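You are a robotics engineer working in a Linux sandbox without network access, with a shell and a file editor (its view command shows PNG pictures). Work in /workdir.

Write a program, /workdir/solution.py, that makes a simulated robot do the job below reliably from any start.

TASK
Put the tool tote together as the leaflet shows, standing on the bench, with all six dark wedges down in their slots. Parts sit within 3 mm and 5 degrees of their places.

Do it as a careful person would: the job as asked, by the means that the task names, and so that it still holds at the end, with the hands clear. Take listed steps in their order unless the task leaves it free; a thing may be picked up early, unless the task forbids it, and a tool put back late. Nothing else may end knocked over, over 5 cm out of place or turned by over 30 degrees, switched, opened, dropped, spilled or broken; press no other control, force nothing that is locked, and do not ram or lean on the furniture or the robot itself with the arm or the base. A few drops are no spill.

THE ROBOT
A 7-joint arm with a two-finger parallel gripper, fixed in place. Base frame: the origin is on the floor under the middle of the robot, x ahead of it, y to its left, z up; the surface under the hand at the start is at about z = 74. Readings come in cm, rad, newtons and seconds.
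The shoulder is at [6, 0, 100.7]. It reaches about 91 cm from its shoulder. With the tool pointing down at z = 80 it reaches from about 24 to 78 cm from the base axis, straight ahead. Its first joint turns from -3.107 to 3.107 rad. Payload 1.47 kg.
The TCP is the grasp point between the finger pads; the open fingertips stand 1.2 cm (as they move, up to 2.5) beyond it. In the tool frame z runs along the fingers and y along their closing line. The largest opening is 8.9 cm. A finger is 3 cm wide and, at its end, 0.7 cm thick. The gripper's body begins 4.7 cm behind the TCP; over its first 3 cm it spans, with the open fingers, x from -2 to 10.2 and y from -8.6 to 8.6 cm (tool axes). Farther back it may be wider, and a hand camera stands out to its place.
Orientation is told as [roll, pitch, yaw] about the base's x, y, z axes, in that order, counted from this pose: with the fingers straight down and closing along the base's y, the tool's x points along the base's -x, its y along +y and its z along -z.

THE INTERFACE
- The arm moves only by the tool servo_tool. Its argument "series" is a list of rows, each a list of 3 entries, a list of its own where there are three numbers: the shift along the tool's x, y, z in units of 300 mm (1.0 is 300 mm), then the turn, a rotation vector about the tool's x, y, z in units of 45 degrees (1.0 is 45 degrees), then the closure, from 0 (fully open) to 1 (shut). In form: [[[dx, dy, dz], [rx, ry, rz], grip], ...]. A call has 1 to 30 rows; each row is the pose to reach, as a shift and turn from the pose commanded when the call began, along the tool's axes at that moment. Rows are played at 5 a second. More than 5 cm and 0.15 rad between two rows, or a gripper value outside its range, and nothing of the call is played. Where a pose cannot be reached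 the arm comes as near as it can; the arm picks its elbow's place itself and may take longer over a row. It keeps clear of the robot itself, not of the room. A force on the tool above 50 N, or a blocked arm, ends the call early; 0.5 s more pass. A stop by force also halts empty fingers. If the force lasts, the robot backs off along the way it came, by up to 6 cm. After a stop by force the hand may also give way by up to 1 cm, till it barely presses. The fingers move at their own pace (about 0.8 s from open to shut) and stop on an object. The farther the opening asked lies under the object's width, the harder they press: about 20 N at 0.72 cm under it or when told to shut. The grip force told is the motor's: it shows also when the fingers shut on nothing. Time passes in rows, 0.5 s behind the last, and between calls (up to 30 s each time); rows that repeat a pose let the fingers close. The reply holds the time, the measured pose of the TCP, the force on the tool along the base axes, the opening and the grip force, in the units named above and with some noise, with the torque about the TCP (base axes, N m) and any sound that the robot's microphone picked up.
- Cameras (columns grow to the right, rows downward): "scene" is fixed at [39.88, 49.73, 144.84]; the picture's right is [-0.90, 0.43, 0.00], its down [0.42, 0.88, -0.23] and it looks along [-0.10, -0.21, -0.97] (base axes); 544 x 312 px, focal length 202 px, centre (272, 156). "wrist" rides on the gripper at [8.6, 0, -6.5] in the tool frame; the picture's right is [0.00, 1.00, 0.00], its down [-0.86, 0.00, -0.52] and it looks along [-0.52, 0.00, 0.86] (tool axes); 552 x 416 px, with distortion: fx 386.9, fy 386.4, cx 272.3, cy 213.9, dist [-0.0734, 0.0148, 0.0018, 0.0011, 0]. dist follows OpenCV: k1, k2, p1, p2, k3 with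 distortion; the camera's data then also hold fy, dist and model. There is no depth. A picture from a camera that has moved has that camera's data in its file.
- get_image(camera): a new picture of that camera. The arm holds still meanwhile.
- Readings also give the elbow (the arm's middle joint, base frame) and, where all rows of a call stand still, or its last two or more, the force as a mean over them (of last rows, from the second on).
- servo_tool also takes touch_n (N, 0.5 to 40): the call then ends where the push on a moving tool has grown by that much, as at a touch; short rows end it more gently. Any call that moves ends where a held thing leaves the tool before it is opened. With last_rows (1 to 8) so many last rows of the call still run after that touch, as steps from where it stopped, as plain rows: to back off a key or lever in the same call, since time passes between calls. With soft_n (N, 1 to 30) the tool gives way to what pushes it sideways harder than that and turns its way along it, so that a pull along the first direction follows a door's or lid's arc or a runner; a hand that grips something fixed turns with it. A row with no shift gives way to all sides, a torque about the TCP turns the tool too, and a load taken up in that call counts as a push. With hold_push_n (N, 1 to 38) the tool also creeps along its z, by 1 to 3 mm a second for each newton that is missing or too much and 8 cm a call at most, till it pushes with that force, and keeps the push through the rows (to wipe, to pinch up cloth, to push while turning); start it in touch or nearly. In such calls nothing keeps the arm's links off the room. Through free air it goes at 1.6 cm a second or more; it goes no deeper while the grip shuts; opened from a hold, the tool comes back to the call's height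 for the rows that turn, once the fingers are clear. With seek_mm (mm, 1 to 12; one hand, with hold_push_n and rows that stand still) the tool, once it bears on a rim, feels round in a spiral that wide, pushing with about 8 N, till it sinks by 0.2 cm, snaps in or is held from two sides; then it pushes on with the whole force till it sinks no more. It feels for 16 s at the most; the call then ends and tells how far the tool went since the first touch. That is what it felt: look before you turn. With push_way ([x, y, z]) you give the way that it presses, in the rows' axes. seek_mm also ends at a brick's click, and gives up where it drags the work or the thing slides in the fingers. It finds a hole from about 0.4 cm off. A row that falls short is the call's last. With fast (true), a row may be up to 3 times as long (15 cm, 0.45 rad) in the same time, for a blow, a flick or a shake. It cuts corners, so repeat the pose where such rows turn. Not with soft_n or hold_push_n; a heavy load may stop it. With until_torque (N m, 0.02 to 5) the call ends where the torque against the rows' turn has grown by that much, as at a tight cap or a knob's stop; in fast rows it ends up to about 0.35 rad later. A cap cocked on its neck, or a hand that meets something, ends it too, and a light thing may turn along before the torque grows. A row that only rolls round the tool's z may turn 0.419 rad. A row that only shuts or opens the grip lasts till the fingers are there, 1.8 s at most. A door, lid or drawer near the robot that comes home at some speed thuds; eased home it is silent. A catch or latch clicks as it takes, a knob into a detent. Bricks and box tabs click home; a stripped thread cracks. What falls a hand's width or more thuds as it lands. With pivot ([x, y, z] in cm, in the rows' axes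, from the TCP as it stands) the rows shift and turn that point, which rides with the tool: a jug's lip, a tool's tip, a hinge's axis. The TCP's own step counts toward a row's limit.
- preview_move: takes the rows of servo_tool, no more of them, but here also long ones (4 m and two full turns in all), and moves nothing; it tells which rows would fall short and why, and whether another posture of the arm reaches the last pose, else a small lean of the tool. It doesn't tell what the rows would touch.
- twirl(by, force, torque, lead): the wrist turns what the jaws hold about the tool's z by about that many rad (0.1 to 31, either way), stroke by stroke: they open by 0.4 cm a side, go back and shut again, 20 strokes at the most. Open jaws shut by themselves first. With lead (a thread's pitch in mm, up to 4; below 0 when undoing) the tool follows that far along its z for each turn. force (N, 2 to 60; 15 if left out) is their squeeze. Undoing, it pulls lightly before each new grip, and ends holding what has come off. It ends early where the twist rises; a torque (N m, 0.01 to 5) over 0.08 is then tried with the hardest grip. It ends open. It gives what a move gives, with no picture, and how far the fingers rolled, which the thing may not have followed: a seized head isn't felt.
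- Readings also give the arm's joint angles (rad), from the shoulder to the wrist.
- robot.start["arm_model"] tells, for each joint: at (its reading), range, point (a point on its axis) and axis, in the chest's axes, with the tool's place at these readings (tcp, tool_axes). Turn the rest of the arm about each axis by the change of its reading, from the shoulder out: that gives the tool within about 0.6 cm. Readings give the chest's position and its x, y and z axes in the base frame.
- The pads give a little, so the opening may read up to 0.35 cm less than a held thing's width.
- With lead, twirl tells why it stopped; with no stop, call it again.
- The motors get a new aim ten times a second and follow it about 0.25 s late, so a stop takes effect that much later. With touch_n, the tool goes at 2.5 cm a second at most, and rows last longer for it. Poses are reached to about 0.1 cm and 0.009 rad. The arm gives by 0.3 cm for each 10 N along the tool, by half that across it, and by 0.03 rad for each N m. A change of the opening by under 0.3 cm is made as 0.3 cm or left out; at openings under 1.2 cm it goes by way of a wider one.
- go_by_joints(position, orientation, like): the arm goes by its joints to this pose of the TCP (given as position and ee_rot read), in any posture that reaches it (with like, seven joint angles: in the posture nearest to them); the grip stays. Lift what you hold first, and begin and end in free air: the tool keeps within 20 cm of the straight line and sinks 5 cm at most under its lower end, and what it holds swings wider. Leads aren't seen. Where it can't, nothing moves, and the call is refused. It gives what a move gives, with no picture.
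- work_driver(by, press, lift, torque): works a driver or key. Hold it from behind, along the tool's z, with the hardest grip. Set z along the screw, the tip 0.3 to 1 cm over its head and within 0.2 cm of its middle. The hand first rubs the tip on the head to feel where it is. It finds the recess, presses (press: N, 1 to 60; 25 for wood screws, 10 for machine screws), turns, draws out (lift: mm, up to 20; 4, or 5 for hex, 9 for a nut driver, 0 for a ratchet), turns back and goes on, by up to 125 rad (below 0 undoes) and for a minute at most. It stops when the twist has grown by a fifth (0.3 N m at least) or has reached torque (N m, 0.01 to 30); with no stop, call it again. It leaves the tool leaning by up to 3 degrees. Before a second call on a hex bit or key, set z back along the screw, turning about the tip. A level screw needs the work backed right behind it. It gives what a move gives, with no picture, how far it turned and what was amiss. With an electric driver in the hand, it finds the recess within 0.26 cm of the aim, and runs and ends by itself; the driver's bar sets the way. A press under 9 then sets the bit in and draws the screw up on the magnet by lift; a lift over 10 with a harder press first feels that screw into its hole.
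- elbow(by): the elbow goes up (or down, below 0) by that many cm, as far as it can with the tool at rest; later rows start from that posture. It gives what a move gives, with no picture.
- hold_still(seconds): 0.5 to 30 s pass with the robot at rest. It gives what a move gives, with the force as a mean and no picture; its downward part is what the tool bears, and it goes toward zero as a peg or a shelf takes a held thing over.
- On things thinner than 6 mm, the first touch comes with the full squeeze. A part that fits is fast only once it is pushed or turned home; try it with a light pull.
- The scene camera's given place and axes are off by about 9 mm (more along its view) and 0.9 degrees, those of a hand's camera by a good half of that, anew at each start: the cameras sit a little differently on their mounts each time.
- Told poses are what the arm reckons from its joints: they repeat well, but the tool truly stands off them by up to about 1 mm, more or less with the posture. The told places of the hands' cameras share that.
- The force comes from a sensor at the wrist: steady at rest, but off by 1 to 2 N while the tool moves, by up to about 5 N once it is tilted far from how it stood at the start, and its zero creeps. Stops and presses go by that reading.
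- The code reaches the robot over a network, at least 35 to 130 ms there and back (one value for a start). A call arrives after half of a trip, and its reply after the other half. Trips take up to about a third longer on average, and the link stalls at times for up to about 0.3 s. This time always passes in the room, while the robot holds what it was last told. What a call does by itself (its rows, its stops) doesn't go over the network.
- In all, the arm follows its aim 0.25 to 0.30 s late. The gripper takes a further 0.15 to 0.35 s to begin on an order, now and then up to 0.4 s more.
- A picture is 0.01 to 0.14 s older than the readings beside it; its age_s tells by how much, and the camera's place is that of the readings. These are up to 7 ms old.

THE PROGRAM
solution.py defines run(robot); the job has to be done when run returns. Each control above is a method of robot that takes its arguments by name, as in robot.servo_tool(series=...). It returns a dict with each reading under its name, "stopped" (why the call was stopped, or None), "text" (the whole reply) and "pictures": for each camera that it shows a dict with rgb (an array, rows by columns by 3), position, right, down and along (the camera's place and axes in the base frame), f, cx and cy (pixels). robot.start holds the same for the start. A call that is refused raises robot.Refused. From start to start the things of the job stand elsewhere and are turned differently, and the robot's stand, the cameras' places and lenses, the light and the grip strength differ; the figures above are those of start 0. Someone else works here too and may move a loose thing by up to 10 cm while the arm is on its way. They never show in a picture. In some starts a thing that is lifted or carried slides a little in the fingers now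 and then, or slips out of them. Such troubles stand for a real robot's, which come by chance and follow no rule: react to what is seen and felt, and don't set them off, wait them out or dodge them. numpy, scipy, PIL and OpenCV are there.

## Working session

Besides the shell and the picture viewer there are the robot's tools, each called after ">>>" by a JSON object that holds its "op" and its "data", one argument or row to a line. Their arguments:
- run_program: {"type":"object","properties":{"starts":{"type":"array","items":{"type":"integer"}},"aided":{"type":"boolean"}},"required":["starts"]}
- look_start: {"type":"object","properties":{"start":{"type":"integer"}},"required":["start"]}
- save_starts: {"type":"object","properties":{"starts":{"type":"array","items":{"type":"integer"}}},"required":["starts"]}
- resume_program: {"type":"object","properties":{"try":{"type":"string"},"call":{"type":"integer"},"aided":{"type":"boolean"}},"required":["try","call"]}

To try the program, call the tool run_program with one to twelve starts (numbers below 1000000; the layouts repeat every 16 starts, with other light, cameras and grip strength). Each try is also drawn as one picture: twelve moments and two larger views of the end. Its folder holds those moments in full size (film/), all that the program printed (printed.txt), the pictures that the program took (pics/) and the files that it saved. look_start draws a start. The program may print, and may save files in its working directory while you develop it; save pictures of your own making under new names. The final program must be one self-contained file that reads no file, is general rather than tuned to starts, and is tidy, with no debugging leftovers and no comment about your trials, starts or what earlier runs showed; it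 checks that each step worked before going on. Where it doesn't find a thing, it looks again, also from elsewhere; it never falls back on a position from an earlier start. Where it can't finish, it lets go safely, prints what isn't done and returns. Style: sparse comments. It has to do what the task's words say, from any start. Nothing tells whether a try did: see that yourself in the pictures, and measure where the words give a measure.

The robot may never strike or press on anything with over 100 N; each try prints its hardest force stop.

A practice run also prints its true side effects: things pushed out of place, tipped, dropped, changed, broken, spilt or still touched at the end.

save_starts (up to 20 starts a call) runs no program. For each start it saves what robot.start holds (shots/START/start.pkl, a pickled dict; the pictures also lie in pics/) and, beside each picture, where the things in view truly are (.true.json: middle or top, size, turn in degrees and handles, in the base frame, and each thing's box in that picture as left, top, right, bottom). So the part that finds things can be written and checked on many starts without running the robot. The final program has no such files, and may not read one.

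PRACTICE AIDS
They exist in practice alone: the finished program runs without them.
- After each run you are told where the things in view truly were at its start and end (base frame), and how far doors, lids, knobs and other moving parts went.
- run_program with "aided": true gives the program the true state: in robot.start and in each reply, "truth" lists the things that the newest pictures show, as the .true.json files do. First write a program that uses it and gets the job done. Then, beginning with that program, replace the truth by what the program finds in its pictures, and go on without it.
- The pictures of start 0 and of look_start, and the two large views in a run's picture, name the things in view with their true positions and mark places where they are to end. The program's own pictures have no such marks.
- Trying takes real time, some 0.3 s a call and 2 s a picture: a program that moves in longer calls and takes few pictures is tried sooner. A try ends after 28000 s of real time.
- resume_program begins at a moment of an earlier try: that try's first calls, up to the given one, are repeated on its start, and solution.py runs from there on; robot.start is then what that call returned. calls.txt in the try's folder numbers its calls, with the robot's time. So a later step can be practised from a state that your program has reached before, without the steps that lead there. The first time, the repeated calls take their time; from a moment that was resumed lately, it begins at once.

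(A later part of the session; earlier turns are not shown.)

```bash
cd /workdir && cat src/60_job.py; cat tmp/dev.py; cat dev.sh build.sh
```

```text
# ---------------------------------------------------------------- the job

# Offsets across the way (aside, and square to that) to try in turn where a part does not enter.
NUDGES = [(0, 0), (0, 0), (0.06, 0), (-0.06, 0), (0, 0.05), (0, -0.05), (0.11, 0), (-0.11, 0),
          (0.05, 0.05), (-0.05, -0.05), (0.05, -0.05), (-0.05, 0.05)]
LAG = np.repeat([0.1, 0.009], 3)


class Job(Planner):
    def __init__(self, robot):
        super().__init__(robot)
        self.put_aside, self.origin, self.target, self.entered = [], None, None, None

    def take(self, plan):
        """Grips the thing as planned, after a last look at it."""
        arm, thing = self.arm, plan.thing
        thing.T = thought = thing.T @ plan.twin
        self.travel(thing.T @ plan.grip @ shift(0, 0, -HOVER), plan.width + SPARE)
        self.look()
        if any(other.lost for other in self.things) or norm(thing.skin - carry(thought, thing.shape.skin)).max() > 0.8:
            raise Trouble('things have moved')
        grip = thing.T @ plan.grip
        if not self.go([grip @ shift(0, 0, -k) for k in (4.5, 3.5, 2.7, 2, 1.4, 0.9, 0.5, 0.2, 0)], touch_n=6):
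            arm.move(grip @ shift(0, 0, -HOVER))
            thing.lost = True
            raise Trouble('the fingers met something')
        arm.set_opening(0)
        self.width = plan.width
        if not -0.5 < arm.opening - plan.width < 0.25:
            self.let_go()
            thing.lost = True
            raise Trouble(f'no grip on the {thing.shape.name}')
        off = inv(arm.measured) @ thing.T @ plan.G
        self.hold = self.first_hold = shift(off[:3, 3] * [1, 0, 1]) @ spin(rotvec(off) * Y) @ inv(plan.G)
        self.held, self.origin = thing, thing.T
        self.look()

    def let_go(self):
        arm, self.held = self.arm, None
        arm.set_opening(self.width + SPARE)
        arm.follow([arm.T @ shift(0, 0, -k) for k in (0.4, 1, 2, 3, 4.5, HOVER)])

    def creep(self, way, steps, most, rest=None):
        """Goes on by single millimetres till the push reaches `most`. Tells whether it went all the way."""
        rest = self.arm.force() if rest is None else rest
        for _ in range(steps):
            if not self.go([shift(0.1 * way) @ self.arm.T] * 4) or (rest - self.arm.felt) @ way > most:
                return False
        return True

    def set_down(self, T):
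        self.travel(shift(1.2 * Z) @ T @ inv(self.hold))
        self.look()
        self.go(line(self.arm.T, shift(0.7 * Z) @ T @ inv(self.hold), 0.2), touch_n=4)
        self.creep(-Z, 18, 0.6)
        thing = self.held
        self.let_go()
        thing.T = T
        self.look()

    def slide(self, T):
        """Slides the held bottom over the bench."""
        self.go(line(self.arm.T, T @ inv(self.hold), 0.3), touch_n=8)
        self.let_go()
        self.look()

    def move_aside(self, thing, depth=0):
        """Sets the thing down in a free place: upright, or else on another face."""
        upright, *rests = thing.shape.rests
        rests = [rest for rest in rests if all((rest @ twin)[2, :3] @ thing.T[2, :3] < 0.9 for twin in thing.shape.twins)]
        standing = any((upright @ twin)[2, :3] @ thing.T[2, :3] > 0.9 for twin in thing.shape.twins)
        plan = (self.plan_moving(thing, [upright], self.next_grips(thing.shape)) or self.plan_moving(thing, [upright])
                or (not standing and self.plan_moving(thing, rests)))
        if not plan or depth > 3:
            raise Trouble(f'the {thing.shape.name} cannot be moved')
        self.carry_out(plan, self.set_down, depth)

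    def aim(self, seat, left, nudge=(0, 0)):
        offset = nudge[0] * seat.aside + nudge[1] * np.cross(seat.way, seat.aside)
        if seat.shape is SIDE:
            offset = offset - 0.02 * seat.aside  # the groove's inner wall guides it, the outer does not
        return shift(self.bottom.T[:3, :3] @ offset) @ self.place_of(seat, left)

    def align(self, seat, gate, nudge):
        """Brings the held part square before a gate.

        The servo comes to rest up to half a millimetre off, anew after each small detour;
        so it makes detours until the picture shows the part in line.
        """
        arm, thing, R = self.arm, self.held, self.bottom.T[:3, :3]
        way, aside = R @ seat.way, R @ seat.aside
        leads = [-14 * seat.way + 0.8 * Z] if seat.shape is HANDLE else seat.leads
        across = np.eye(3) - np.outer(way, way) - (np.outer(Z, Z) if seat.shape is END else 0)
        errors = [np.zeros(6)]
        for k in range(7):
            lag = np.clip(np.mean(errors[1:] or errors, 0), -LAG, LAG)
            goal = self.aim(seat, gate + 0.28, nudge) @ inv(self.hold) @ shift(-lag[:3]) @ spin(-lag[3:])
            if gate == seat.gates[0]:
                detour = shift(0.9 * way + 0.35 * (aside + np.cross(way, aside))) @ goal @ spin([0.025] * 3)
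            else:
                hole = carry(self.place_of(seat), 10.7 * seat.way + 0.8 * Z)
                detour = shift(0.4 * way) @ spin_about(hole, 0.025 * (aside + np.cross(way, aside))) @ goal
            if seat.shape is END:
                goal = shift(0.2 * Z) @ goal
            back = shift(0.4 * way) @ arm.T
            self.go([back] + line(back, detour, 0.5) + [detour] + line(detour, goal, 0.4) + [goal])
            if seat.shape is END:
                self.creep(-Z, 7, 1.5)
            commanded, view = arm.T, self.look()
            if self.bottom.lost:
                raise Trouble('the tote has moved')
            off = inv(commanded) @ view.tool
            errors.append(np.r_[off[:3, 3], rotvec(off)])
            wanted = self.aim(seat, self.depth_left(seat, thing), nudge)
            miss = carry(thing.T, leads) - carry(wanted, leads)
            if seat.shape is END:  # it stands on the bench, whatever height the picture suggests
                rays = carry(wanted, leads) - view.T[:3, 3]
                miss -= rays * miss[:, 2:] / rays[:, 2:]
            miss = np.abs(miss @ across @ R).max()
            skew = norm(rotvec(inv(wanted) @ thing.T))
            slack = (3 if seat.shape is WEDGE else 1) * (1 + 0.18 * k)
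            if miss < 0.03 * slack and skew < 0.007 * slack:
                return

    def enter(self, seat, gate):
        way = self.bottom.T[:3, :3] @ seat.way
        for nudge in NUDGES:
            self.align(seat, gate, nudge)
            before = self.depth_left(seat, self.held) - gate
            steps = max(2, round(before / 0.1) + (8 if seat.shape is END else 4))
            free = self.creep(-way, steps, {END: 6, WEDGE: 5, HANDLE: 2}.get(seat.shape, 1.2))
            self.look()
            if free and self.depth_left(seat, self.held) < gate - 0.18:
                return
            self.go(line(self.arm.T, shift(0.7 * way) @ self.arm.T, 0.3))
        raise Trouble(f'the {seat.shape.name} does not enter')

    def advance(self, seat, left):
        """Slides the held part along its way till this much is left."""
        arm, thing, stride, snags = self.arm, self.held, 2.0, 0
        way, now = self.bottom.T[:3, :3] @ seat.way, self.depth_left(seat, thing)
        while now > left + 0.15:
            if snags > 3 or self.bottom.lost:
                raise Trouble(f'the {seat.shape.name} is stuck')
            step, start = min(now - left, stride), self.place_of(seat, now) @ inv(self.hold) if snags else arm.T
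            if not self.go(line(arm.T, start, 0.3) + line(start, shift(-step * way) @ start, 0.25), touch_n=7):
                self.go([shift(0.2 * way) @ arm.T] * 2)
            self.look()
            before, now = now, self.depth_left(seat, thing)
            stride, snags = (5.0, snags) if before - now > 0.5 * step else (1.0, snags + 1)

    def feed(self, seat, left):
        """Pushes the bar on till this much is left.

        An end that it rubs leans over and binds it: so it goes tip down while it can, and is eased where it binds.
        """
        arm, bar, rest, snags = self.arm, self.held, self.arm.force(), 0
        way = self.bottom.T[:3, :3] @ seat.way
        while self.depth_left(seat, bar) > left + (0.3 if left else 0.1):
            if snags > 8 or self.bottom.lost:
                raise Trouble('the handle bar is stuck')
            now, hole = self.depth_left(seat, bar), carry(self.place_of(seat), 10.7 * seat.way + 0.8 * Z)
            dip = spin_about(hole, (0.03 if now > seat.gates[1] else 0) * np.cross(way, Z))
            start, goal = (dip @ self.place_of(seat, depth) @ inv(self.hold) for depth in (now, max(left, now - 3)))
            if now - left < 0.5:
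                start, goal = arm.T, shift((left - now) * way) @ arm.T
            self.go(line(arm.T, start, 0.4) + line(start, goal, 0.25), touch_n=2.5)
            if (arm.force() - rest) @ way > 1.5:
                back = shift(0.5 * way) @ arm.T
                self.go([shift(0.15 * side) @ back for side in (0 * Z, np.cross(way, Z), np.cross(Z, way), Z, -Z, 0 * Z)
                         for _ in range(2)])
            self.look()
            snags += self.depth_left(seat, bar) > now - 0.5

    def press(self, seat, wedge):
        """Pushes a wedge that stands proud down with the shut fingertips, and feels where it ends."""
        arm, rows = self.arm, self.seat_grips(seat, seat.short)
        if not rows:
            raise Trouble('a wedge is out of reach')
        grip = self.place_of(seat) @ grasps_of(WEDGE).G[rows[0][0]]
        over = shift(4.6 * Z) @ grip
        self.travel(over, 0)
        touched = not self.go(line(over, shift(0.4 * Z) @ grip, 0.15), touch_n=8)
        proud = max(0, hand(0)[0].gap(WEDGE, inv(arm.measured) @ self.place_of(seat)))
        self.go(line(arm.T, over) + line(over, over @ shift(0, 0, -2)), 4.0)
        wedge.T = self.place_of(seat, proud)
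        self.check(seat, wedge, [self.look()], proud)
        wedge.lost |= not touched and not seat.thing

    def insert(self, seat, until):
        thing = self.held
        if thing is not self.entered:
            self.travel(self.approach(seat) @ inv(self.hold))
            self.look()
        for gate in seat.gates:
            if until < gate < self.depth_left(seat, thing) + 0.3:
                if gate != seat.gates[0]:
                    self.feed(seat, gate + 0.7)
                self.enter(seat, gate)
                self.entered = thing
        if seat.shape is HANDLE:
            self.feed(seat, until)
        else:
            self.advance(seat, until + 0.3)
            self.creep(-self.bottom.T[:3, :3] @ seat.way, 6 + round(until / 0.1), 5 if seat.shape is END else 2)
            self.look()
        self.leave(seat)

    def engaged(self, seat, thing):
        """Whether the thing has entered the seat, if only by a little."""
        left = self.depth_left(seat, thing)
        return -2 < left < seat.gates[0] - 0.1 and any(
            norm(carry(thing.T @ twin, seat.leads) - carry(self.place_of(seat, left), seat.leads)).max()
            < (2 if seat.shape is HANDLE else 0.5) for twin in seat.shape.twins)

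    def check(self, seat, thing, views, highest):
        """Counts the thing as seated unless the pictures show it short of its place, or elsewhere."""
        others = [other for other in self.things if other is not thing]
        fit = None
        guesses = [(self.place_of(seat, left), ANYHOW / 10, NEAR) for left in np.arange(0, min(highest, 2) + 0.2, 0.4)]
        for T, spread, spans in guesses + [(thing.T, ANYHOW / 10, NEAR), (thing.T, ANYHOW, WIDE)]:
            new = Fit([Thing(thing.shape, T)], views, others, spread, spans=spans)
            fit = new if not fit or (new.score > fit.score + 0.13 and new.total > fit.total) else fit
        off, middle = inv(self.bottom.T @ seat.T) @ fit.T, seat.shape.middle
        thing.T, thing.lost, seat.thing, thing.seat = fit.T, fit.score < 0.27, None, None
        if not thing.lost and norm(carry(off, middle) - middle) < 0.25 and norm(rotvec(off)) < 0.08:
            thing.T, seat.thing, thing.seat = self.bottom.T @ seat.T @ levelled(off, 0), thing, seat

    def leave(self, seat):
        """Lets go of a part in its seat."""
        thing = self.held
        left = self.depth_left(seat, thing)
        self.let_go()
        self.check(seat, thing, [self.look()], max(left, 0))

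    def choose(self, seats):
        """The best of these seats to fill next, and a plan for it."""
        options = []
        for seat in seats:
            for seat.way in (X, -X) if seat.shape is HANDLE else (seat.way,):
                plan = self.plan_fitting(seat, self.loose(seat.shape), seat.start)
                options += [(plan, seat, seat.way)] if plan else []
        if not options:
            return seats[0], None
        plan, seat, seat.way = min(options, key=lambda option: option[0].cost)
        return seat, plan

    def prepare(self):
        """Makes one move that is better made before the ends stand. Tells whether there was any."""
        if not list(self.good_sites(self.bottom.T[None], 0.5)):
            plan = self.plan_sliding()
            if plan:
                self.site = plan.goal
                self.carry_out(plan, self.slide)
                return True
        self.site = None
        for thing in self.loose():
            near = BOTTOM.gap(thing.shape, inv(self.bottom.T) @ thing.T, 12) < 12
            grips = np.argsort(self.grip_costs(thing.shape, thing.T))[:16]
            if (near and thing.shape is not END and thing not in self.put_aside
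                    and not self.stays_at_hand(thing.shape, thing.T, grips)):
                self.put_aside.append(thing)
                self.move_aside(thing)
                return True
        return False

    def carry_out(self, plan, then, depth=0):
        """Takes the thing and goes on with it; but first clears away one thing that is in the way."""
        if plan.blockers:
            return self.move_aside(min(plan.blockers, key=lambda other: other.shape.radius), depth + 1)
        self.take(plan)
        then(plan.goal)

    def do_next(self):
        for thing in self.things:
            if thing.lost:
                self.find_again(thing)
        seats = self.open_seats()
        shape = seats[0].shape
        if not self.loose(shape):
            self.find_missing()
        if len(self.tote()) == 1 and self.prepare():
            return
        begun = [(seat, thing) for seat in seats for thing in self.loose(shape) if self.engaged(seat, thing)]
        seat, self.entered = begun[0] if begun else (None, None)
        if begun and shape is WEDGE:
            return self.press(seat, self.entered)
        if begun:
            plan = self.plan_fitting(seat, [self.entered], self.depth_left(seat, self.entered))
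        else:
            seat, plan = self.choose(seats)
        if plan:
            self.target = seat
            self.carry_out(plan, functools.partial(self.insert, seat))
        elif self.loose(shape) and self.seat_grips(seat, seat.start) and not begun:
            self.move_aside(min(self.loose(shape), key=lambda thing: -thing.T[2, 2]))
        else:
            raise Trouble(f'no {shape.name} can be brought to its place')

    def free_hand(self):
        """Leaves what is held in its seat if it has entered, else where it was taken from or right below."""
        thing, seat = self.held, self.target
        if thing is self.bottom:
            self.let_go()
        elif thing and seat and seat.shape is thing.shape and (thing is self.entered or self.engaged(seat, thing)):
            self.leave(seat)
        elif thing:
            try:
                self.set_down(self.origin)
            except Trouble:
                if self.held:
                    height = thing.skin[:, 2].min() - self.level
                    self.go(line(self.arm.T, shift(-height * Z) @ self.arm.T, 0.3), touch_n=3)
                    self.let_go()
                    thing.lost = True

    def inspect(self):
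        """Looks the tote over from several sides, and reopens the seats whose parts are not in place."""
        frame = self.facing(self.bottom.T)
        views = [view for v, azimuth in ((-9, 0.9), (-9, -1.9), (9, -0.9), (9, 1.9))
                 for view in self.view(carry(frame, (0, v, 19)), 24, heading(frame[:, 0]) + azimuth)]
        self.move_tote(Fit(self.tote(), views, self.things, AS_A_WHOLE, spans=NEAR).move)
        for thing in self.tote():
            if thing.seat and Fit([thing], views, self.things, IN_PLAY, spans=(2, 2)).count > 25:
                self.check(thing.seat, thing, views, 1.0)

    def assemble(self):
        most = idle = 0
        while self.open_seats() and idle < 16:
            try:
                self.free_hand()
                self.do_next()
                if not self.open_seats():
                    self.inspect()
            except Trouble as trouble:
                print(f'Trying again: {trouble}.')
            most, idle = (len(self.tote()), 0) if len(self.tote()) > most else (most, idle + 1)

    def stand_clear(self):
        self.free_hand()
        T = self.arm.T
        raised = self.raised(T, self.level + 32, self.arm.opening, min(self.room(T, self.arm.opening), 0.7) - 0.15)
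        if raised:
            self.go(line(T, raised[0], 1.5), touch_n=12)


def run(robot):
    job = Job(robot)
    for steps in (job.survey, job.assemble), (job.stand_clear,):
        try:
            for step in steps:
                step()
        except (Trouble, robot.Refused) as trouble:
            print(f'Stopped: {trouble}.')
    missing = [seat.shape.name for step in job.steps for seat in step if not seat.thing]
    print('Not in place: ' + ', '.join(missing) if missing else 'The tote is assembled.')


# ======== dev wrapper
import pickle, os, time, traceback
RESUME = None
STOP_AFTER = None
MAX_TROUBLE = 2
#DEVCONF
class _R:
    def __init__(s, robot): s.robot, s.start, s.n, s.Refused = robot, robot.start, 0, robot.Refused
    def __getattr__(s, name):
        f = getattr(s.robot, name)
        def g(**k):
            s.n += 1
            o = f(**k)
            if name != 'get_image' and (o['stopped'] or 'out of reach' in o['text'] or 'sound' in o['text'].lower()):
                _log('  !', name, o['stopped'], [l for l in o['text'].split('\n') if 'reach' in l or 'ound' in l])
            return o
        return g
_LOG = []
_S = {'job': None, 'pic': 0, 'r': None}
def _log(*a):
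    with open('log.txt', 'a') as f: f.write('%4d %s\n' % (_S['r'].n, ' '.join(str(x) for x in a).replace('np.float64', '')))
def _r(v, n=2): return np.round(v, n).tolist()
SH = {s.name: s for s in (BOTTOM, END, SIDE, DIVIDER, HANDLE, WEDGE, STAND, LEAFLET)}
class _P(pickle.Pickler):
    def persistent_id(s, o): return o.name if isinstance(o, Shape) else 'robot' if isinstance(o, _R) else None
class _U(pickle.Unpickler):
    def persistent_load(s, i): return _S['r'] if i == 'robot' else SH[i]
    def find_class(s, m, n): return globals()[n] if n in ('Job', 'Arm', 'Thing', 'Seat', 'Camera', 'View', 'Plan') else super().find_class(m, n)
def _state(o): return {k: v for k, v in o.__dict__.items()}
def _save(name):
    j = _S['job']; d = _state(j); a = _state(j.arm); a['reply'] = {k: v for k, v in a['reply'].items() if k != 'pictures'}
    a['camera'] = _state(a['camera']); d['arm'] = a
    objs = j.things + [s for st in j.steps for s in st]
    class P(_P):
        def persistent_id(s, o):
            if isinstance(o, (Thing, Seat)): return 'obj%d' % objs.index(o)
            return _P.persistent_id(s, o)
    P(open(name, 'wb')).dump((d, [_state(o) for o in objs]))
def _load(name, n_things=16):
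    objs = {}
    class U(_U):
        def persistent_load(s, i):
            if i.startswith('obj'): return objs.setdefault(int(i[3:]), object.__new__(Thing))
            return _U.persistent_load(s, i)
    d, states = U(open(name, 'rb')).load()
    for k, st in enumerate(states):
        o = objs.setdefault(k, object.__new__(Thing)); o.__dict__.update(st)
        if 'gates' in st: o.__class__ = Seat
    j = object.__new__(Job); a = object.__new__(Arm); a.__dict__.update(d['arm']); c = Camera(); c.__dict__.update(a.camera); a.camera = c
    j.__dict__.update(d); j.arm = a
    return j
def _overlay(j, v):
    im = cv2.resize(v.image[..., ::-1].astype(np.uint8), None, fx=2, fy=2, interpolation=cv2.INTER_CUBIC)
    for t in j.things:
        for p in (v.project(carry(t.T, t.shape.edges[v.visible(t, j.things)]))[0] * 2 + .5).round().astype(int):
            im[p[1]:p[1] + 2, p[0]:p[0] + 2] = (0, 0, 255) if t.lost else (255, 0, 255) if t is j.held else (255, 255, 0) if t in j.tote() else (0, 255, 0)
    return im
def _wrap(cls, name, before=None, after=None):
    old = getattr(cls, name)
    def f(self, *a, **k):
        if before: before(self, *a, **k)
        o = old(self, *a, **k)
        if after: after(self, o, *a, **k)
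        return o
    setattr(cls, name, f)
def _after_look(j, v):
    n = _S['r'].n
    cv2.imwrite('L%04d.jpg' % n, _overlay(j, v), [1, 85]); _save('K%04d.pkl' % n)
    msg = ''
    if j.held:
        f = Fit([j.held], [v], j.things, IN_HAND / 100, v.tool, (2, 2)); h = j.hold @ _S.get('hold0', np.eye(4))
        msg = 'held %.2f/%d d%s r%s' % (f.score, f.count, _r(h[:3, 3]), _r(rotvec(h), 3))
        s = _S.get('seat')
        if s:
            left = j.depth_left(s, j.held); w = j.place_of(s, left); leads = [-14 * s.way + 0.8 * Z] if s.shape is HANDLE else s.leads
            msg += ' left %.2f miss %s rot %s' % (left, _r((carry(j.held.T, leads) - carry(w, leads)) @ j.bottom.T[:3, :3] * 10, 1), _r(rotvec(j.held.T @ inv(w)) @ j.bottom.T[:3, :3], 3))
    f = Fit(j.tote(), [v], j.things, IN_PLAY / 100, None, (2, 2))
    _log('look', msg, 'tote %.2f/%d' % (f.score, f.count), _r(j.bottom.T[:3, 3]), [_r(rotvec(t.T @ inv(j.bottom.T @ t.seat.T)) @ j.bottom.T[:3, 1], 3) for t in j.tote() if t.shape is END and len(j.tote()) > 10] or '', [t.shape.name for t in j.things if t.lost] or '')
def _before_next(j):
    seats = j.open_seats()
    _S['seat'] = None; _save('S%04d.pkl' % _S['r'].n)
    done = sum(bool(s.thing) for st in j.steps for s in st)
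    _log('== next', seats[0].shape.name, 'done', done, 'clock', j.arm.reply.get('clock'), 'cpu', round(time.process_time()))
    if STOP_AFTER is not None and done >= STOP_AFTER: raise SystemExit
def _before_take(j, p):
    _S['hold0'] = p.G
    _log('take', p.thing.shape.name, _r(p.thing.middle, 1), 'G', _r(p.G[:3, 3]), 'tilt', _r(tilts(p.thing.T @ p.twin @ p.grip)), 'w', p.width, 'goal', _r(p.goal if np.ndim(p.goal) == 0 else p.goal[:3, 3], 1))
_wrap(Lookout, 'look', None, _after_look)
_wrap(Job, 'do_next', _before_next)
def _before_free(j):
    if _S.get('troubles', 0) > MAX_TROUBLE: raise SystemExit
_wrap(Job, 'free_hand', _before_free)
_wrap(Job, 'take', _before_take, lambda j, o, p: _log('  opening', j.arm.opening))
_wrap(Job, 'insert', lambda j, s, u: _S.update(seat=s))
_wrap(Job, 'align', lambda j, s, g, n: _log('align', g, n))
_wrap(Job, 'creep', lambda j, *a: _S.update(n0=_S['r'].n, F=[]), lambda j, o, *a: _log('  creep', o, 'steps', _S['r'].n - _S['n0'] - 1, 'of', a[1], 'F', [_r(-f @ a[0], 1) for f, g in _S['F']], [_r(-g @ a[0], 1) for f, g in _S['F']]))
_wrap(Arm, 'follow', None, lambda a, o, *x, **k: _S.setdefault('F', []).append((a.felt, np.array(a.reply['ft_force']))))
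_wrap(Job, 'check', None, lambda j, o, s, t, *a: _log('check', bool(s.thing), t.lost, _r((inv(j.bottom.T @ s.T) @ t.T)[:3, 3]), _r(rotvec(inv(j.bottom.T @ s.T) @ t.T), 3)))
_wrap(Job, 'press', lambda j, *a: _log('press'))
_wrap(Job, 'set_down', lambda j, *a: _log('set_down'))
_wrap(Job, 'feed', lambda j, s, l: _log('feed', _r(l)))
_wrap(Arm, 'force', None, lambda a, o: _S.get('seat') and _S['seat'].shape is HANDLE and _log('  force', _r(o @ _S['job'].bottom.T[:3, :3]), _r(np.array(a.reply['wrist_torque']) @ _S['job'].bottom.T[:3, :3])))
_wrap(Job, 'advance', lambda j, s, l: _log('advance', _r(l)))
_wrap(Job, 'inspect', lambda j: _log('inspect'), lambda j, o: _log('  inspected', len(j.tote())))
_wrap(Lookout, 'find_again', lambda j, t: _log('find', t.shape.name, _r(t.middle, 1)), lambda j, o, t: _log('  found', _r(t.middle, 1), 'up', _r(t.T[2, :3])))
_wrap(Lookout, 'survey', None, lambda j, o: _log('survey', len(j.things), 'level', _r(j.level), 'cam', _r(j.arm.camera.offset[:3, 3])))
_oi = Trouble.__init__
Trouble.__init__ = lambda s, m: (_log('TROUBLE', m), _oi(s, m), _S.update(troubles=_S.get('troubles', 0) + (3 if 'not to be seen' in m else 1)))[1]
_run = run
def run(robot):
    r = _S['r'] = _R(robot)
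    try:
        if RESUME:
            r.n = int(RESUME[-8:-4]); j = _S['job'] = _load(RESUME); j.assemble(); j.stand_clear()
        else:
            _wrap(Job, '__init__', None, lambda j, o, rb: _S.update(job=j)); _run(r)
    except SystemExit: pass
    except Exception: _log(traceback.format_exc()); print(traceback.format_exc()[-400:])
    j = _S['job']; print('seated', sum(bool(s.thing) for st in j.steps for s in st), 'cpu', round(time.process_time()))
#!/bin/bash
# dev.sh "python config"
cd /workdir; sed "s|^#DEVCONF|$1|" tmp/dev.py > tmp/dev_built.py; ./build.sh tmp/dev_built.py; python3 -c "import ast;ast.parse(open('solution.py').read())"
#!/bin/bash
cd /workdir; cat src/[1-9]*.py > solution.py; cp solution.py tmp/sol.py
for f in "$@"; do cat $f >> solution.py; done
```

```bash
cd /workdir && ./dev.sh "MAX_TROUBLE=5" && tail -5 solution.py && cp -r src tmp/src_bak3
```

```text
        else:
            _wrap(Job, '__init__', None, lambda j, o, rb: _S.update(job=j)); _run(r)
    except SystemExit: pass
    except Exception: _log(traceback.format_exc()); print(traceback.format_exc()[-400:])
    j = _S['job']; print('seated', sum(bool(s.thing) for st in j.steps for s in st), 'cpu', round(time.process_time()))
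```

>>> {"op": "run_program", "data": {
  "starts": [34,33,39,45]
}}

```text
start 34: the program ran to its end; ended at 1414 s after 790 calls; force stops 0; side effects: none; picture: runs/023_start34/film.png
truly, at the start (base frame, cm): tote bottom middle [45.6, 49.3, 76.0], turned 129.0 degrees; tote end middle [31.6, 62.6, 82.2], turned -58.0 degrees; tote end middle [65.7, 28.5, 82.2], turned 149.0 degrees; grooved side middle [24.5, 71.0, 76.7], turned 46.0 degrees; grooved side middle [72.3, 22.2, 76.7], turned 60.0 degrees; tote divider middle [17.0, 49.8, 76.0], turned 161.0 degrees; tote divider middle [78.3, 4.9, 76.0], turned -125.0 degrees; handle bar middle [41.5, 34.1, 74.8], turned -31.0 degrees; tusk wedge middle [25.3, 64.6, 76.1], turned 127.0 degrees; tusk wedge middle [29.2, 47.3, 76.1], turned -89.0 degrees; tusk wedge middle [57.5, 33.2, 76.1], turned -151.0 degrees; tusk wedge middle [25.0, 54.5, 76.1], turned 25.0 degrees; tusk wedge middle [64.2, 39.0, 76.1], turned -61.0 degrees; tusk wedge middle [54.6, 16.5, 76.1], turned -71.0 degrees; key stand middle [32.7, 29.9, 75.4], turned -45.0 degrees
truly, at the end (base frame, cm): tote bottom middle [46.6, 47.7, 76.0], turned 140.0 degrees; tote end middle [38.2, 54.6, 82.2], turned -40.0 degrees; tote end middle [54.8, 40.9, 82.2], turned 140.0 degrees; grooved side middle [50.1, 52.0, 79.3], turned 140.0 degrees; grooved side middle [43.0, 43.4, 79.3], turned -40.0 degrees; tote divider middle [44.0, 49.9, 80.0], turned -130.0 degrees; tote divider middle [49.2, 45.5, 80.0], turned -130.0 degrees; handle bar middle [46.5, 47.7, 88.2], turned 140.0 degrees; tusk wedge middle [37.2, 55.4, 88.9], turned 141.0 degrees; tusk wedge middle [38.9, 57.4, 77.9], turned -40.0 degrees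; leaflet middle [70.5, 60.1, 87.3], turned -51.0 degrees; key stand middle [32.7, 29.9, 75.4], turned -45.0 degrees
The tote is assembled.
seated 13 cpu 177

start 33: the program ran to its end; ended at 1427 s after 739 calls; force stops 0; side effects: none; picture: runs/023_start33/film.png
truly, at the start (base frame, cm): tote bottom middle [55.5, 32.8, 76.0], turned -56.0 degrees; tote end middle [44.4, 55.4, 82.2], turned -46.0 degrees; tote end middle [78.9, 22.1, 82.2], turned 137.0 degrees; grooved side middle [38.9, 56.9, 76.7], turned 41.0 degrees; grooved side middle [76.1, 8.9, 76.7], turned 42.0 degrees; tote divider middle [32.5, 57.8, 76.0], turned 39.0 degrees; tote divider middle [85.7, 5.3, 76.0], turned 48.0 degrees; handle bar middle [72.9, 23.8, 74.8], turned -136.0 degrees; tusk wedge middle [66.1, 46.4, 76.1], turned 43.0 degrees; tusk wedge middle [33.5, 42.6, 76.1], turned -71.0 degrees; tusk wedge middle [53.1, 50.2, 76.1], turned 44.0 degrees; tusk wedge middle [29.6, 33.5, 76.1], turned -119.0 degrees; tusk wedge middle [67.6, 12.7, 76.1], turned 130.0 degrees; tusk wedge middle [65.6, 38.5, 76.1], turned -12.0 degrees; key stand middle [46.8, 22.8, 75.4], turned -45.0 degrees
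truly, at the end (base frame, cm): tote bottom middle [55.5, 32.7, 76.0], turned -56.0 degrees; tote end middle [49.6, 41.6, 82.2], turned -56.0 degrees; tote end middle [61.6, 23.6, 82.2], turned 124.0 degrees; grooved side middle [50.9, 29.6, 79.3], turned -56.0 degrees; grooved side middle [60.2, 35.8, 79.3], turned 124.0 degrees; tote divider middle [53.6, 35.5, 80.0], turned 34.0 degrees; tote divider middle [57.4, 29.9, 80.0], turned 34.0 degrees; handle bar middle [67.3, 15.3, 87.5], turned -56.0 degrees; tusk wedge middle [46.6, 41.3, 77.9], turned -56.0 degrees; tusk wedge middle [50.9, 44.2, 77.9], turned -58.0 degrees; tusk wedge middle [29.6, 33.5, 76.1], turned -119.0 degrees; tusk wedge middle [31.4, 38.5, 76.1], turned 60.0 degrees; key stand middle [46.8, 22.8, 75.4], turned -45.0 degrees; leaflet middle [76.5, 57.7, 87.3], turned -48.0 degrees
Trying again: the handle bar slipped out.
Trying again: the fingers met something.
Trying again: no handle bar can be brought to its place.
Trying again: no handle bar can be brought to its place.
Trying again: no handle bar can be brought to its place.
Trying again: no handle bar can be brought to its place.
seated 10 cpu 161

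start 39: the program ran to its end; ended at 2426 s after 1355 calls; force stops 0; side effects: tote key4 is still touched; picture: runs/023_start39/film.png
truly, at the start (base frame, cm): tote bottom middle [49.3, 42.3, 76.0], turned -49.0 degrees; tote end middle [24.8, 57.6, 82.2], turned -38.0 degrees; tote end middle [70.0, 31.8, 82.2], turned 139.0 degrees; grooved side middle [28.4, 69.8, 76.7], turned 44.0 degrees; grooved side middle [74.2, 26.5, 76.7], turned 57.0 degrees; tote divider middle [35.4, 43.4, 76.0], turned -40.0 degrees; tote divider middle [60.2, 17.7, 76.0], turned -69.0 degrees; handle bar middle [32.9, 31.8, 74.8], turned -46.0 degrees; tusk wedge middle [26.6, 44.2, 76.1], turned -58.0 degrees; tusk wedge middle [19.6, 44.8, 76.1], turned 128.0 degrees; tusk wedge middle [9.8, 57.5, 76.1], turned -118.0 degrees; tusk wedge middle [46.9, 30.6, 76.1], turned 16.0 degrees; tusk wedge middle [40.2, 33.4, 76.1], turned -48.0 degrees; tusk wedge middle [49.8, 15.6, 76.1], turned 12.0 degrees; key stand middle [29.1, 26.3, 75.4], turned -45.0 degrees
truly, at the end (base frame, cm): tote bottom middle [50.1, 42.0, 76.0], turned -48.0 degrees; tote end middle [43.0, 50.0, 82.2], turned -49.0 degrees; tote end middle [57.3, 33.9, 82.2], turned 133.0 degrees; grooved side middle [54.3, 45.7, 79.3], turned 132.0 degrees; grooved side middle [45.8, 38.4, 79.2], turned -49.0 degrees; tote divider middle [47.8, 44.6, 80.0], turned 41.0 degrees; handle bar middle [47.7, 45.1, 87.8], turned -46.0 degrees; tusk wedge middle [40.1, 49.3, 77.9], turned -49.0 degrees; tusk wedge middle [44.0, 52.8, 77.9], turned -48.0 degrees; tusk wedge middle [42.1, 51.0, 91.3], turned -48.0 degrees; leaflet middle [60.5, 58.3, 87.3], turned -45.0 degrees; key stand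 middle [29.1, 26.3, 75.4], turned -45.0 degrees
Trying again: the side is stuck.
Trying again: the divider does not enter.
Trying again: the handle bar is stuck.
Trying again: the handle bar is stuck.
Trying again: the wedge does not enter.
Trying again: the wedge does not enter.
seated 11 cpu 455

start 45: the program ran to its end; ended at 640 s after 329 calls; force stops 0; side effects: none; picture: runs/023_start45/film.png
truly, at the start (base frame, cm): tote bottom middle [47.1, 32.6, 76.0], turned 134.0 degrees; tote end middle [32.1, 47.3, 82.2], turned -56.0 degrees; tote end middle [62.6, 21.7, 82.2], turned 123.0 degrees; grooved side middle [21.8, 59.8, 76.7], turned 64.0 degrees; grooved side middle [70.0, 18.3, 76.7], turned 42.0 degrees; tote divider middle [15.8, 40.7, 76.0], turned 134.0 degrees; tote divider middle [79.4, 11.5, 76.0], turned -8.0 degrees; handle bar middle [34.1, 24.2, 74.8], turned -45.0 degrees; tusk wedge middle [12.8, 37.0, 76.1], turned 73.0 degrees; tusk wedge middle [47.5, 10.7, 76.1], turned -26.0 degrees; tusk wedge middle [56.4, 11.4, 76.1], turned -75.0 degrees; tusk wedge middle [57.0, 35.0, 76.1], turned -83.0 degrees; tusk wedge middle [41.3, 26.5, 76.1], turned 30.0 degrees; key stand middle [29.1, 19.2, 75.4], turned -45.0 degrees
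truly, at the end (base frame, cm): tote bottom middle [47.0, 32.5, 76.0], turned 134.0 degrees; tote end middle [39.5, 40.2, 82.2], turned -46.0 degrees; tote end middle [54.6, 24.8, 82.2], turned 134.0 degrees; grooved side middle [21.8, 59.8, 76.7], turned 64.0 degrees; grooved side middle [70.0, 18.3, 76.7], turned 42.0 degrees; tote divider middle [15.8, 40.7, 76.0], turned 134.0 degrees; tote divider middle [79.4, 11.5, 76.0], turned -8.0 degrees; handle bar middle [34.1, 24.2, 74.8], turned -45.0 degrees; tusk wedge middle [12.8, 37.0, 76.1], turned 73.0 degrees; tusk wedge middle [40.4, 43.0, 77.9], turned 133.0 degrees; tusk wedge middle [36.7, 39.4, 77.9], turned -46.0 degrees; leaflet middle [57.5, 55.9, 87.3], turned -48.0 degrees; key stand middle [29.1, 19.2, 75.4], turned -45.0 degrees
Trying again: no clear way.
Trying again: no clear way.
Trying again: no clear way.
Trying again: no clear way.
Trying again: no clear way.
Trying again: no clear way.
seated 5 cpu 95
```

```bash
cd /workdir; grep -n -v "look\|creep\|align" runs/023_start45/log.txt | tail -32; tail -22 runs/023_start45/log.txt | cut -c1-220
```

```text
76: 229 take wedge [47.5, 10.7, 76.0] G [1.66, 0.0, 4.77] tilt 0.26 w 2.4 goal 0.7
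79: 236   opening 2.44
85: 252 advance 1.0
90: 263 check True False [0.01, 0.0, -0.0] [0.0, -0.0, -0.0]
91: 263 == next wedge done 3 clock 528.7 cpu 80
92: 263 take wedge [23.1, 39.3, 76.0] G [1.66, 0.0, 4.77] tilt 0.26 w 2.4 goal 0.7
95: 270   opening 2.41
102: 287 advance 1.0
107: 297 check True False [-0.0, -0.02, 0.0] [-0.0, 0.0, -0.001]
108: 297 == next wedge done 4 clock 589.1 cpu 87
109: 297 take wedge [27.9, 54.6, 76.0] G [1.66, 0.0, 4.77] tilt 0.26 w 2.4 goal 0.7
112: 303   opening 2.44
119: 319 advance 1.0
124: 329 check True False [-0.02, -0.0, 0.0] [0.0, -0.0, -0.0]
125: 329 == next wedge done 5 clock 639.7 cpu 93
126: 329 take wedge [20.8, 45.2, 76.0] G [1.66, 0.0, 4.77] tilt 0.26 w 2.4 goal 0.7
127: 329 TROUBLE no clear way
128: 329 == next wedge done 5 clock 639.7 cpu 94
129: 329 take wedge [20.8, 45.2, 76.0] G [1.66, 0.0, 4.77] tilt 0.26 w 2.4 goal 0.7
130: 329 TROUBLE no clear way
131: 329 == next wedge done 5 clock 639.7 cpu 94
132: 329 take wedge [20.8, 45.2, 76.0] G [1.66, 0.0, 4.77] tilt 0.26 w 2.4 goal 0.7
133: 329 TROUBLE no clear way
134: 329 == next wedge done 5 clock 639.7 cpu 94
135: 329 take wedge [20.8, 45.2, 76.0] G [1.66, 0.0, 4.77] tilt 0.26 w 2.4 goal 0.7
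136: 329 TROUBLE no clear way
137: 329 == next wedge done 5 clock 639.7 cpu 94
138: 329 take wedge [20.8, 45.2, 76.0] G [1.66, 0.0, 4.77] tilt 0.26 w 2.4 goal 0.7
139: 329 TROUBLE no clear way
140: 329 == next wedge done 5 clock 639.7 cpu 94
141: 329 take wedge [20.8, 45.2, 76.0] G [1.66, 0.0, 4.77] tilt 0.26 w 2.4 goal 0.7
142: 329 TROUBLE no clear way
 325   creep False steps 3 of 13 F [-1.6, -1.3, 0.4, 2.6] [-1.5, -1.3, 1.9, 3.5]
 326 look held 0.42/31 d[-0.2, -0.0, -0.03] r[-0.0, -0.004, 0.0] left 0.82 miss [[-0.5, -0.3, 0.0]] rot [-0.004, 0.001, -0.007] tote 0.86/181 [47.04, 32.5, 73.91]  
 329 look  tote 0.90/194 [47.08, 32.49, 73.93]  
 329 check True False [-0.02, -0.0, 0.0] [0.0, -0.0, -0.0]
 329 == next wedge done 5 clock 639.7 cpu 93
 329 take wedge [20.8, 45.2, 76.0] G [1.66, 0.0, 4.77] tilt 0.26 w 2.4 goal 0.7
 329 TROUBLE no clear way
 329 == next wedge done 5 clock 639.7 cpu 94
 329 take wedge [20.8, 45.2, 76.0] G [1.66, 0.0, 4.77] tilt 0.26 w 2.4 goal 0.7
 329 TROUBLE no clear way
 329 == next wedge done 5 clock 639.7 cpu 94
 329 take wedge [20.8, 45.2, 76.0] G [1.66, 0.0, 4.77] tilt 0.26 w 2.4 goal 0.7
 329 TROUBLE no clear way
 329 == next wedge done 5 clock 639.7 cpu 94
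 329 take wedge [20.8, 45.2, 76.0] G [1.66, 0.0, 4.77] tilt 0.26 w 2.4 goal 0.7
 329 TROUBLE no clear way
 329 == next wedge done 5 clock 639.7 cpu 94
 329 take wedge [20.8, 45.2, 76.0] G [1.66, 0.0, 4.77] tilt 0.26 w 2.4 goal 0.7
 329 TROUBLE no clear way
 329 == next wedge done 5 clock 639.7 cpu 94
 329 take wedge [20.8, 45.2, 76.0] G [1.66, 0.0, 4.77] tilt 0.26 w 2.4 goal 0.7
 329 TROUBLE no clear way
```

View /workdir/runs/023_start34/film.png

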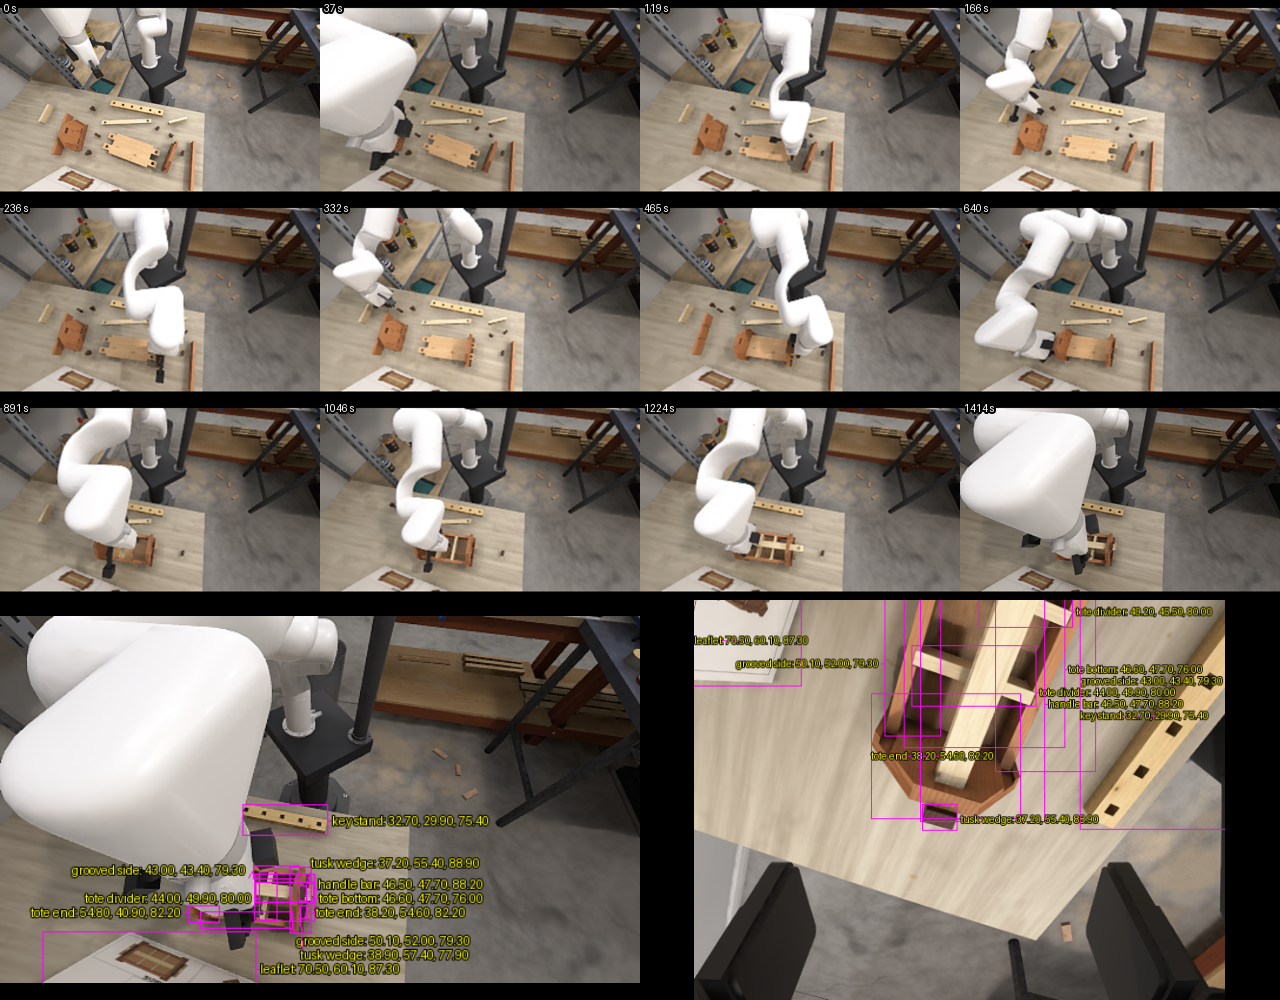

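```bash
cd /workdir && cat tmp/ck.py tmp/t10.py tmp/t21.py tmp/L.py tmp/ed.py; grep -n "take\|set_down\|== next" runs/023_start45/log.txt | head -24 | cut -c1-150
```

```text
# load checkpoints and pictures of a run
import sys,glob,json,os
src=open('/workdir/solution.py').read(); exec(src)
from PIL import Image
class _Fake: n=0
_S['r']=_Fake(); _log=lambda *a:print(*a)
def rundir(k): return glob.glob('/workdir/runs/%s*'%k)[0]
def job(k,n):
    d=rundir(k); f='%s/K%04d.pkl'%(d,n)
    return _load(f if os.path.exists(f) else '%s/S%04d.pkl'%(d,n))
def picfiles(k):
    d=rundir(k); calls=[l.split() for l in open(d+'/calls.txt')]
    ns=[int(c[0]) for c in calls if 'get_image' in c]; fs=sorted(glob.glob(d+'/pics/*.png'),key=lambda f:int(os.path.basename(f).split('_')[0]))
    return dict(zip(ns[::-1],fs[::-1]))
def view(k,n,j,opening=None):
    f=picfiles(k)[n]; p=json.load(open(f[:-4]+'.json')); p['rgb']=np.asarray(Image.open(f).convert('RGB'))
    return View(p,j.arm.camera,j.arm.opening if opening is None else opening)
# offline planning on the true layouts
from sol import *
from lay import layout
import pickle,sys,time
LE={2:(70.5,60.1,-51),4:(61.1,57.5,-38),8:(77.5,49.4,-40),9:(77.9,-10.4,-91),12:(55.6,58.6,-37),0:(64.6,62.8,-50),1:(76.8,57.9,-48)}
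class Rb: pass
class Sim(Job):
    def inspect(s): pass
    def take(s,p):
        s.p=p; p.thing.T=p.thing.T@p.twin; s.arm.T=p.thing.T@p.grip; s.width=p.width; s.held,s.hold,s.width=p.thing,inv(p.G),p.width
    def set_down(s,T):
        s.route(shift(1.2*Z)@T@inv(s.hold),s.width)
        s.out.append('MOVE %s t%.1f'%(s.held.shape.name,tilts(s.arm.T))); s.held.T=T; s.held=None
        if sum('MOVE' in o for o in s.out[-8:])==8: raise KeyError('loop')
    def slide(s,T): s.out.append('SLIDE %s %.2f'%((inv(s.bottom.T)@T)[:2,3].round(1),rotvec(inv(s.bottom.T)@T)[2])); s.bottom.T=T; s.held=None
    def insert(s,seat,until):
        if not s.engaged(seat,s.held): s.route(s.approach(seat)@inv(s.hold),s.width)
        until=0 if seat.shape is WEDGE else until; t=s.held
        t.T=s.place_of(seat,until); s.out.append('%s%s%s'%(seat.shape.name[:3],' t%.1f'%tilts(t.T@s.p.G) if tilts(t.T@s.p.G)>.01 and seat.step!=1 else '',' %.1f'%until if until else '')); s.held=None
        if until==0: seat.thing,t.seat=t,seat
def make(k):
    r=Rb(); r.start=pickle.load(open(f'shots/{k}/start.pkl','rb')); j=Sim(r); j.things=layout(k); j.bottom=j.of(BOTTOM)[0]; j.out=[]
    if k in LE and not j.of(LEAFLET): j.things.append(Thing(LEAFLET,shift(*LE[k][:2],74)@spin(np.radians(LE[k][2])*Z)))
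    j.set_outline(np.concatenate([carry(t.T,t.shape.hull) for t in j.things])); return j
if __name__=='__main__':
  for k in map(int,sys.argv[1:]):
    j=make(k); t0=time.time()
    try: j.assemble()
    except (Trouble,KeyError) as e: j.out.append('FAIL %s'%e)
    print(k,round(time.time()-t0),'; '.join(j.out),flush=True)
from t10 import *
def top(j,name):
    im=np.full((900,1000,3),255,np.uint8); f=lambda p:np.c_[500-(p[:,1]-15)*7,850-(p[:,0]+5)*7].astype(np.int32)
    cv2.polylines(im,[f(j.outline)],True,(200,200,200)); 
    for t in j.things:
        for b in t.shape.blocks: cv2.polylines(im,[cv2.convexHull(f(carry(t.T,b)))],True,(0,0,200) if t in j.tote() else (0,0,0))
    c=f(j.arm.shoulder[None])[0]
    for r in (20,40,60,70): cv2.circle(im,(int(c[0]),int(c[1])),r*7,(0,200,0))
    cv2.putText(im,name,(10,30),0,1,(0,0,0)); return im
if __name__=='__main__':
  ims=[]
  for k in map(int,sys.argv[1:]):
    j=make(k)
    try: j.assemble()
    except (Trouble,KeyError): pass
    seat=next(s for st in j.steps for s in st if not s.thing); g=grasps_of(seat.shape)
    rows=j.seat_grips(seat,seat.start,.7 if seat.shape is WEDGE else .05); print(k,seat.shape.name,j.place_of(seat)[:3,3].round(1),len(rows),seat.way)
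    for i,c,u in rows[:400]:
        T=j.place_of(seat,u)@g.G[i]; gs={t.shape.name:round(float(x),2) for t,x in list(j.gaps(T,g.width[i]+SPARE,1))+list(j.gaps(T@shift(0,0,-4),g.width[i]+SPARE,1)) if x<.5}
        if min(x for t,x in j.gaps(T,g.width[i],1) if t in j.tote())>.2: print('  ',g.G[i][:3,3].round(1),round(float(tilts(T)),2),round(u,1),gs,round(float(j.beyond_fence(carry(T,hand(3.8)[1].hull)).max()),1))
    ims.append(cv2.resize(top(j,str(k)),None,fx=.66,fy=.66,interpolation=cv2.INTER_AREA))
  cv2.imwrite('tmp/v.png',np.hstack(ims))
import sys,cv2,glob,numpy as np
d=glob.glob('runs/%s*'%sys.argv[1])[0]; ims=[cv2.imread('%s/L%04d.jpg'%(d,int(n))) for n in sys.argv[2:]]
if len(ims)>1: ims=[cv2.resize(i,None,fx=.72,fy=.72,interpolation=cv2.INTER_AREA) for i in ims]; ims+=[ims[0]*0]*(len(ims)%2); ims=[np.hstack(ims[i:i+2]) for i in range(0,len(ims),2)]
cv2.imwrite('tmp/v.png',np.vstack(ims))
def sub(f,a,b,n=1):
    s=open(f).read(); assert s.count(a)>=1,(f,a); open(f,'w').write(s.replace(a,b) if n==0 else s.replace(a,b,n))
def between(f,a,b,new):
    s=open(f).read(); i=s.index(a); k=s.index(b,i) if b else len(s); open(f,'w').write(s[:i]+new+s[k:])
G,V,A,B,L,P,J,D='src/10_geom.py','src/20_vision.py','src/30_arm.py','src/40_bench.py','src/45_lookout.py','src/50_plan.py','src/60_job.py','tmp/dev.py'
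2:  36 == next end done 0 clock 104.7 cpu 47
3:  36 take wedge [57.0, 35.0, 76.0] G [0.6, 0.0, 4.35] tilt 0.0 w 2.4 goal [27.9, 54.5, 73.9]
7:  44 set_down
11:  62 == next end done 0 clock 192.5 cpu 56
12:  62 take wedge [30.7, 35.5, 76.0] G [-0.6, 0.0, 4.35] tilt 0.0 w 2.4 goal [20.4, 45.5, 73.9]
16:  70 set_down
20:  89 == next end done 0 clock 249.1 cpu 59
21:  89 take wedge [41.2, 26.5, 76.0] G [0.6, 0.0, 4.35] tilt 0.0 w 2.4 goal [23.4, 39.5, 73.9]
25:  96 set_down
29: 116 == next end done 0 clock 304.5 cpu 61
30: 116 take end [62.6, 21.6, 82.1] G [0.0, 0.0, 16.65] tilt 0.0 w 1.4 goal 0.0
49: 165 == next end done 1 clock 376.9 cpu 66
50: 165 take end [32.2, 47.3, 82.1] G [0.0, 0.0, 16.65] tilt 0.0 w 1.4 goal 0.0
75: 229 == next wedge done 2 clock 466.4 cpu 73
76: 229 take wedge [47.5, 10.7, 76.0] G [1.66, 0.0, 4.77] tilt 0.26 w 2.4 goal 0.7
91: 263 == next wedge done 3 clock 528.7 cpu 80
92: 263 take wedge [23.1, 39.3, 76.0] G [1.66, 0.0, 4.77] tilt 0.26 w 2.4 goal 0.7
108: 297 == next wedge done 4 clock 589.1 cpu 87
109: 297 take wedge [27.9, 54.6, 76.0] G [1.66, 0.0, 4.77] tilt 0.26 w 2.4 goal 0.7
125: 329 == next wedge done 5 clock 639.7 cpu 93
126: 329 take wedge [20.8, 45.2, 76.0] G [1.66, 0.0, 4.77] tilt 0.26 w 2.4 goal 0.7
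128: 329 == next wedge done 5 clock 639.7 cpu 94
129: 329 take wedge [20.8, 45.2, 76.0] G [1.66, 0.0, 4.77] tilt 0.26 w 2.4 goal 0.7
131: 329 == next wedge done 5 clock 639.7 cpu 94
```

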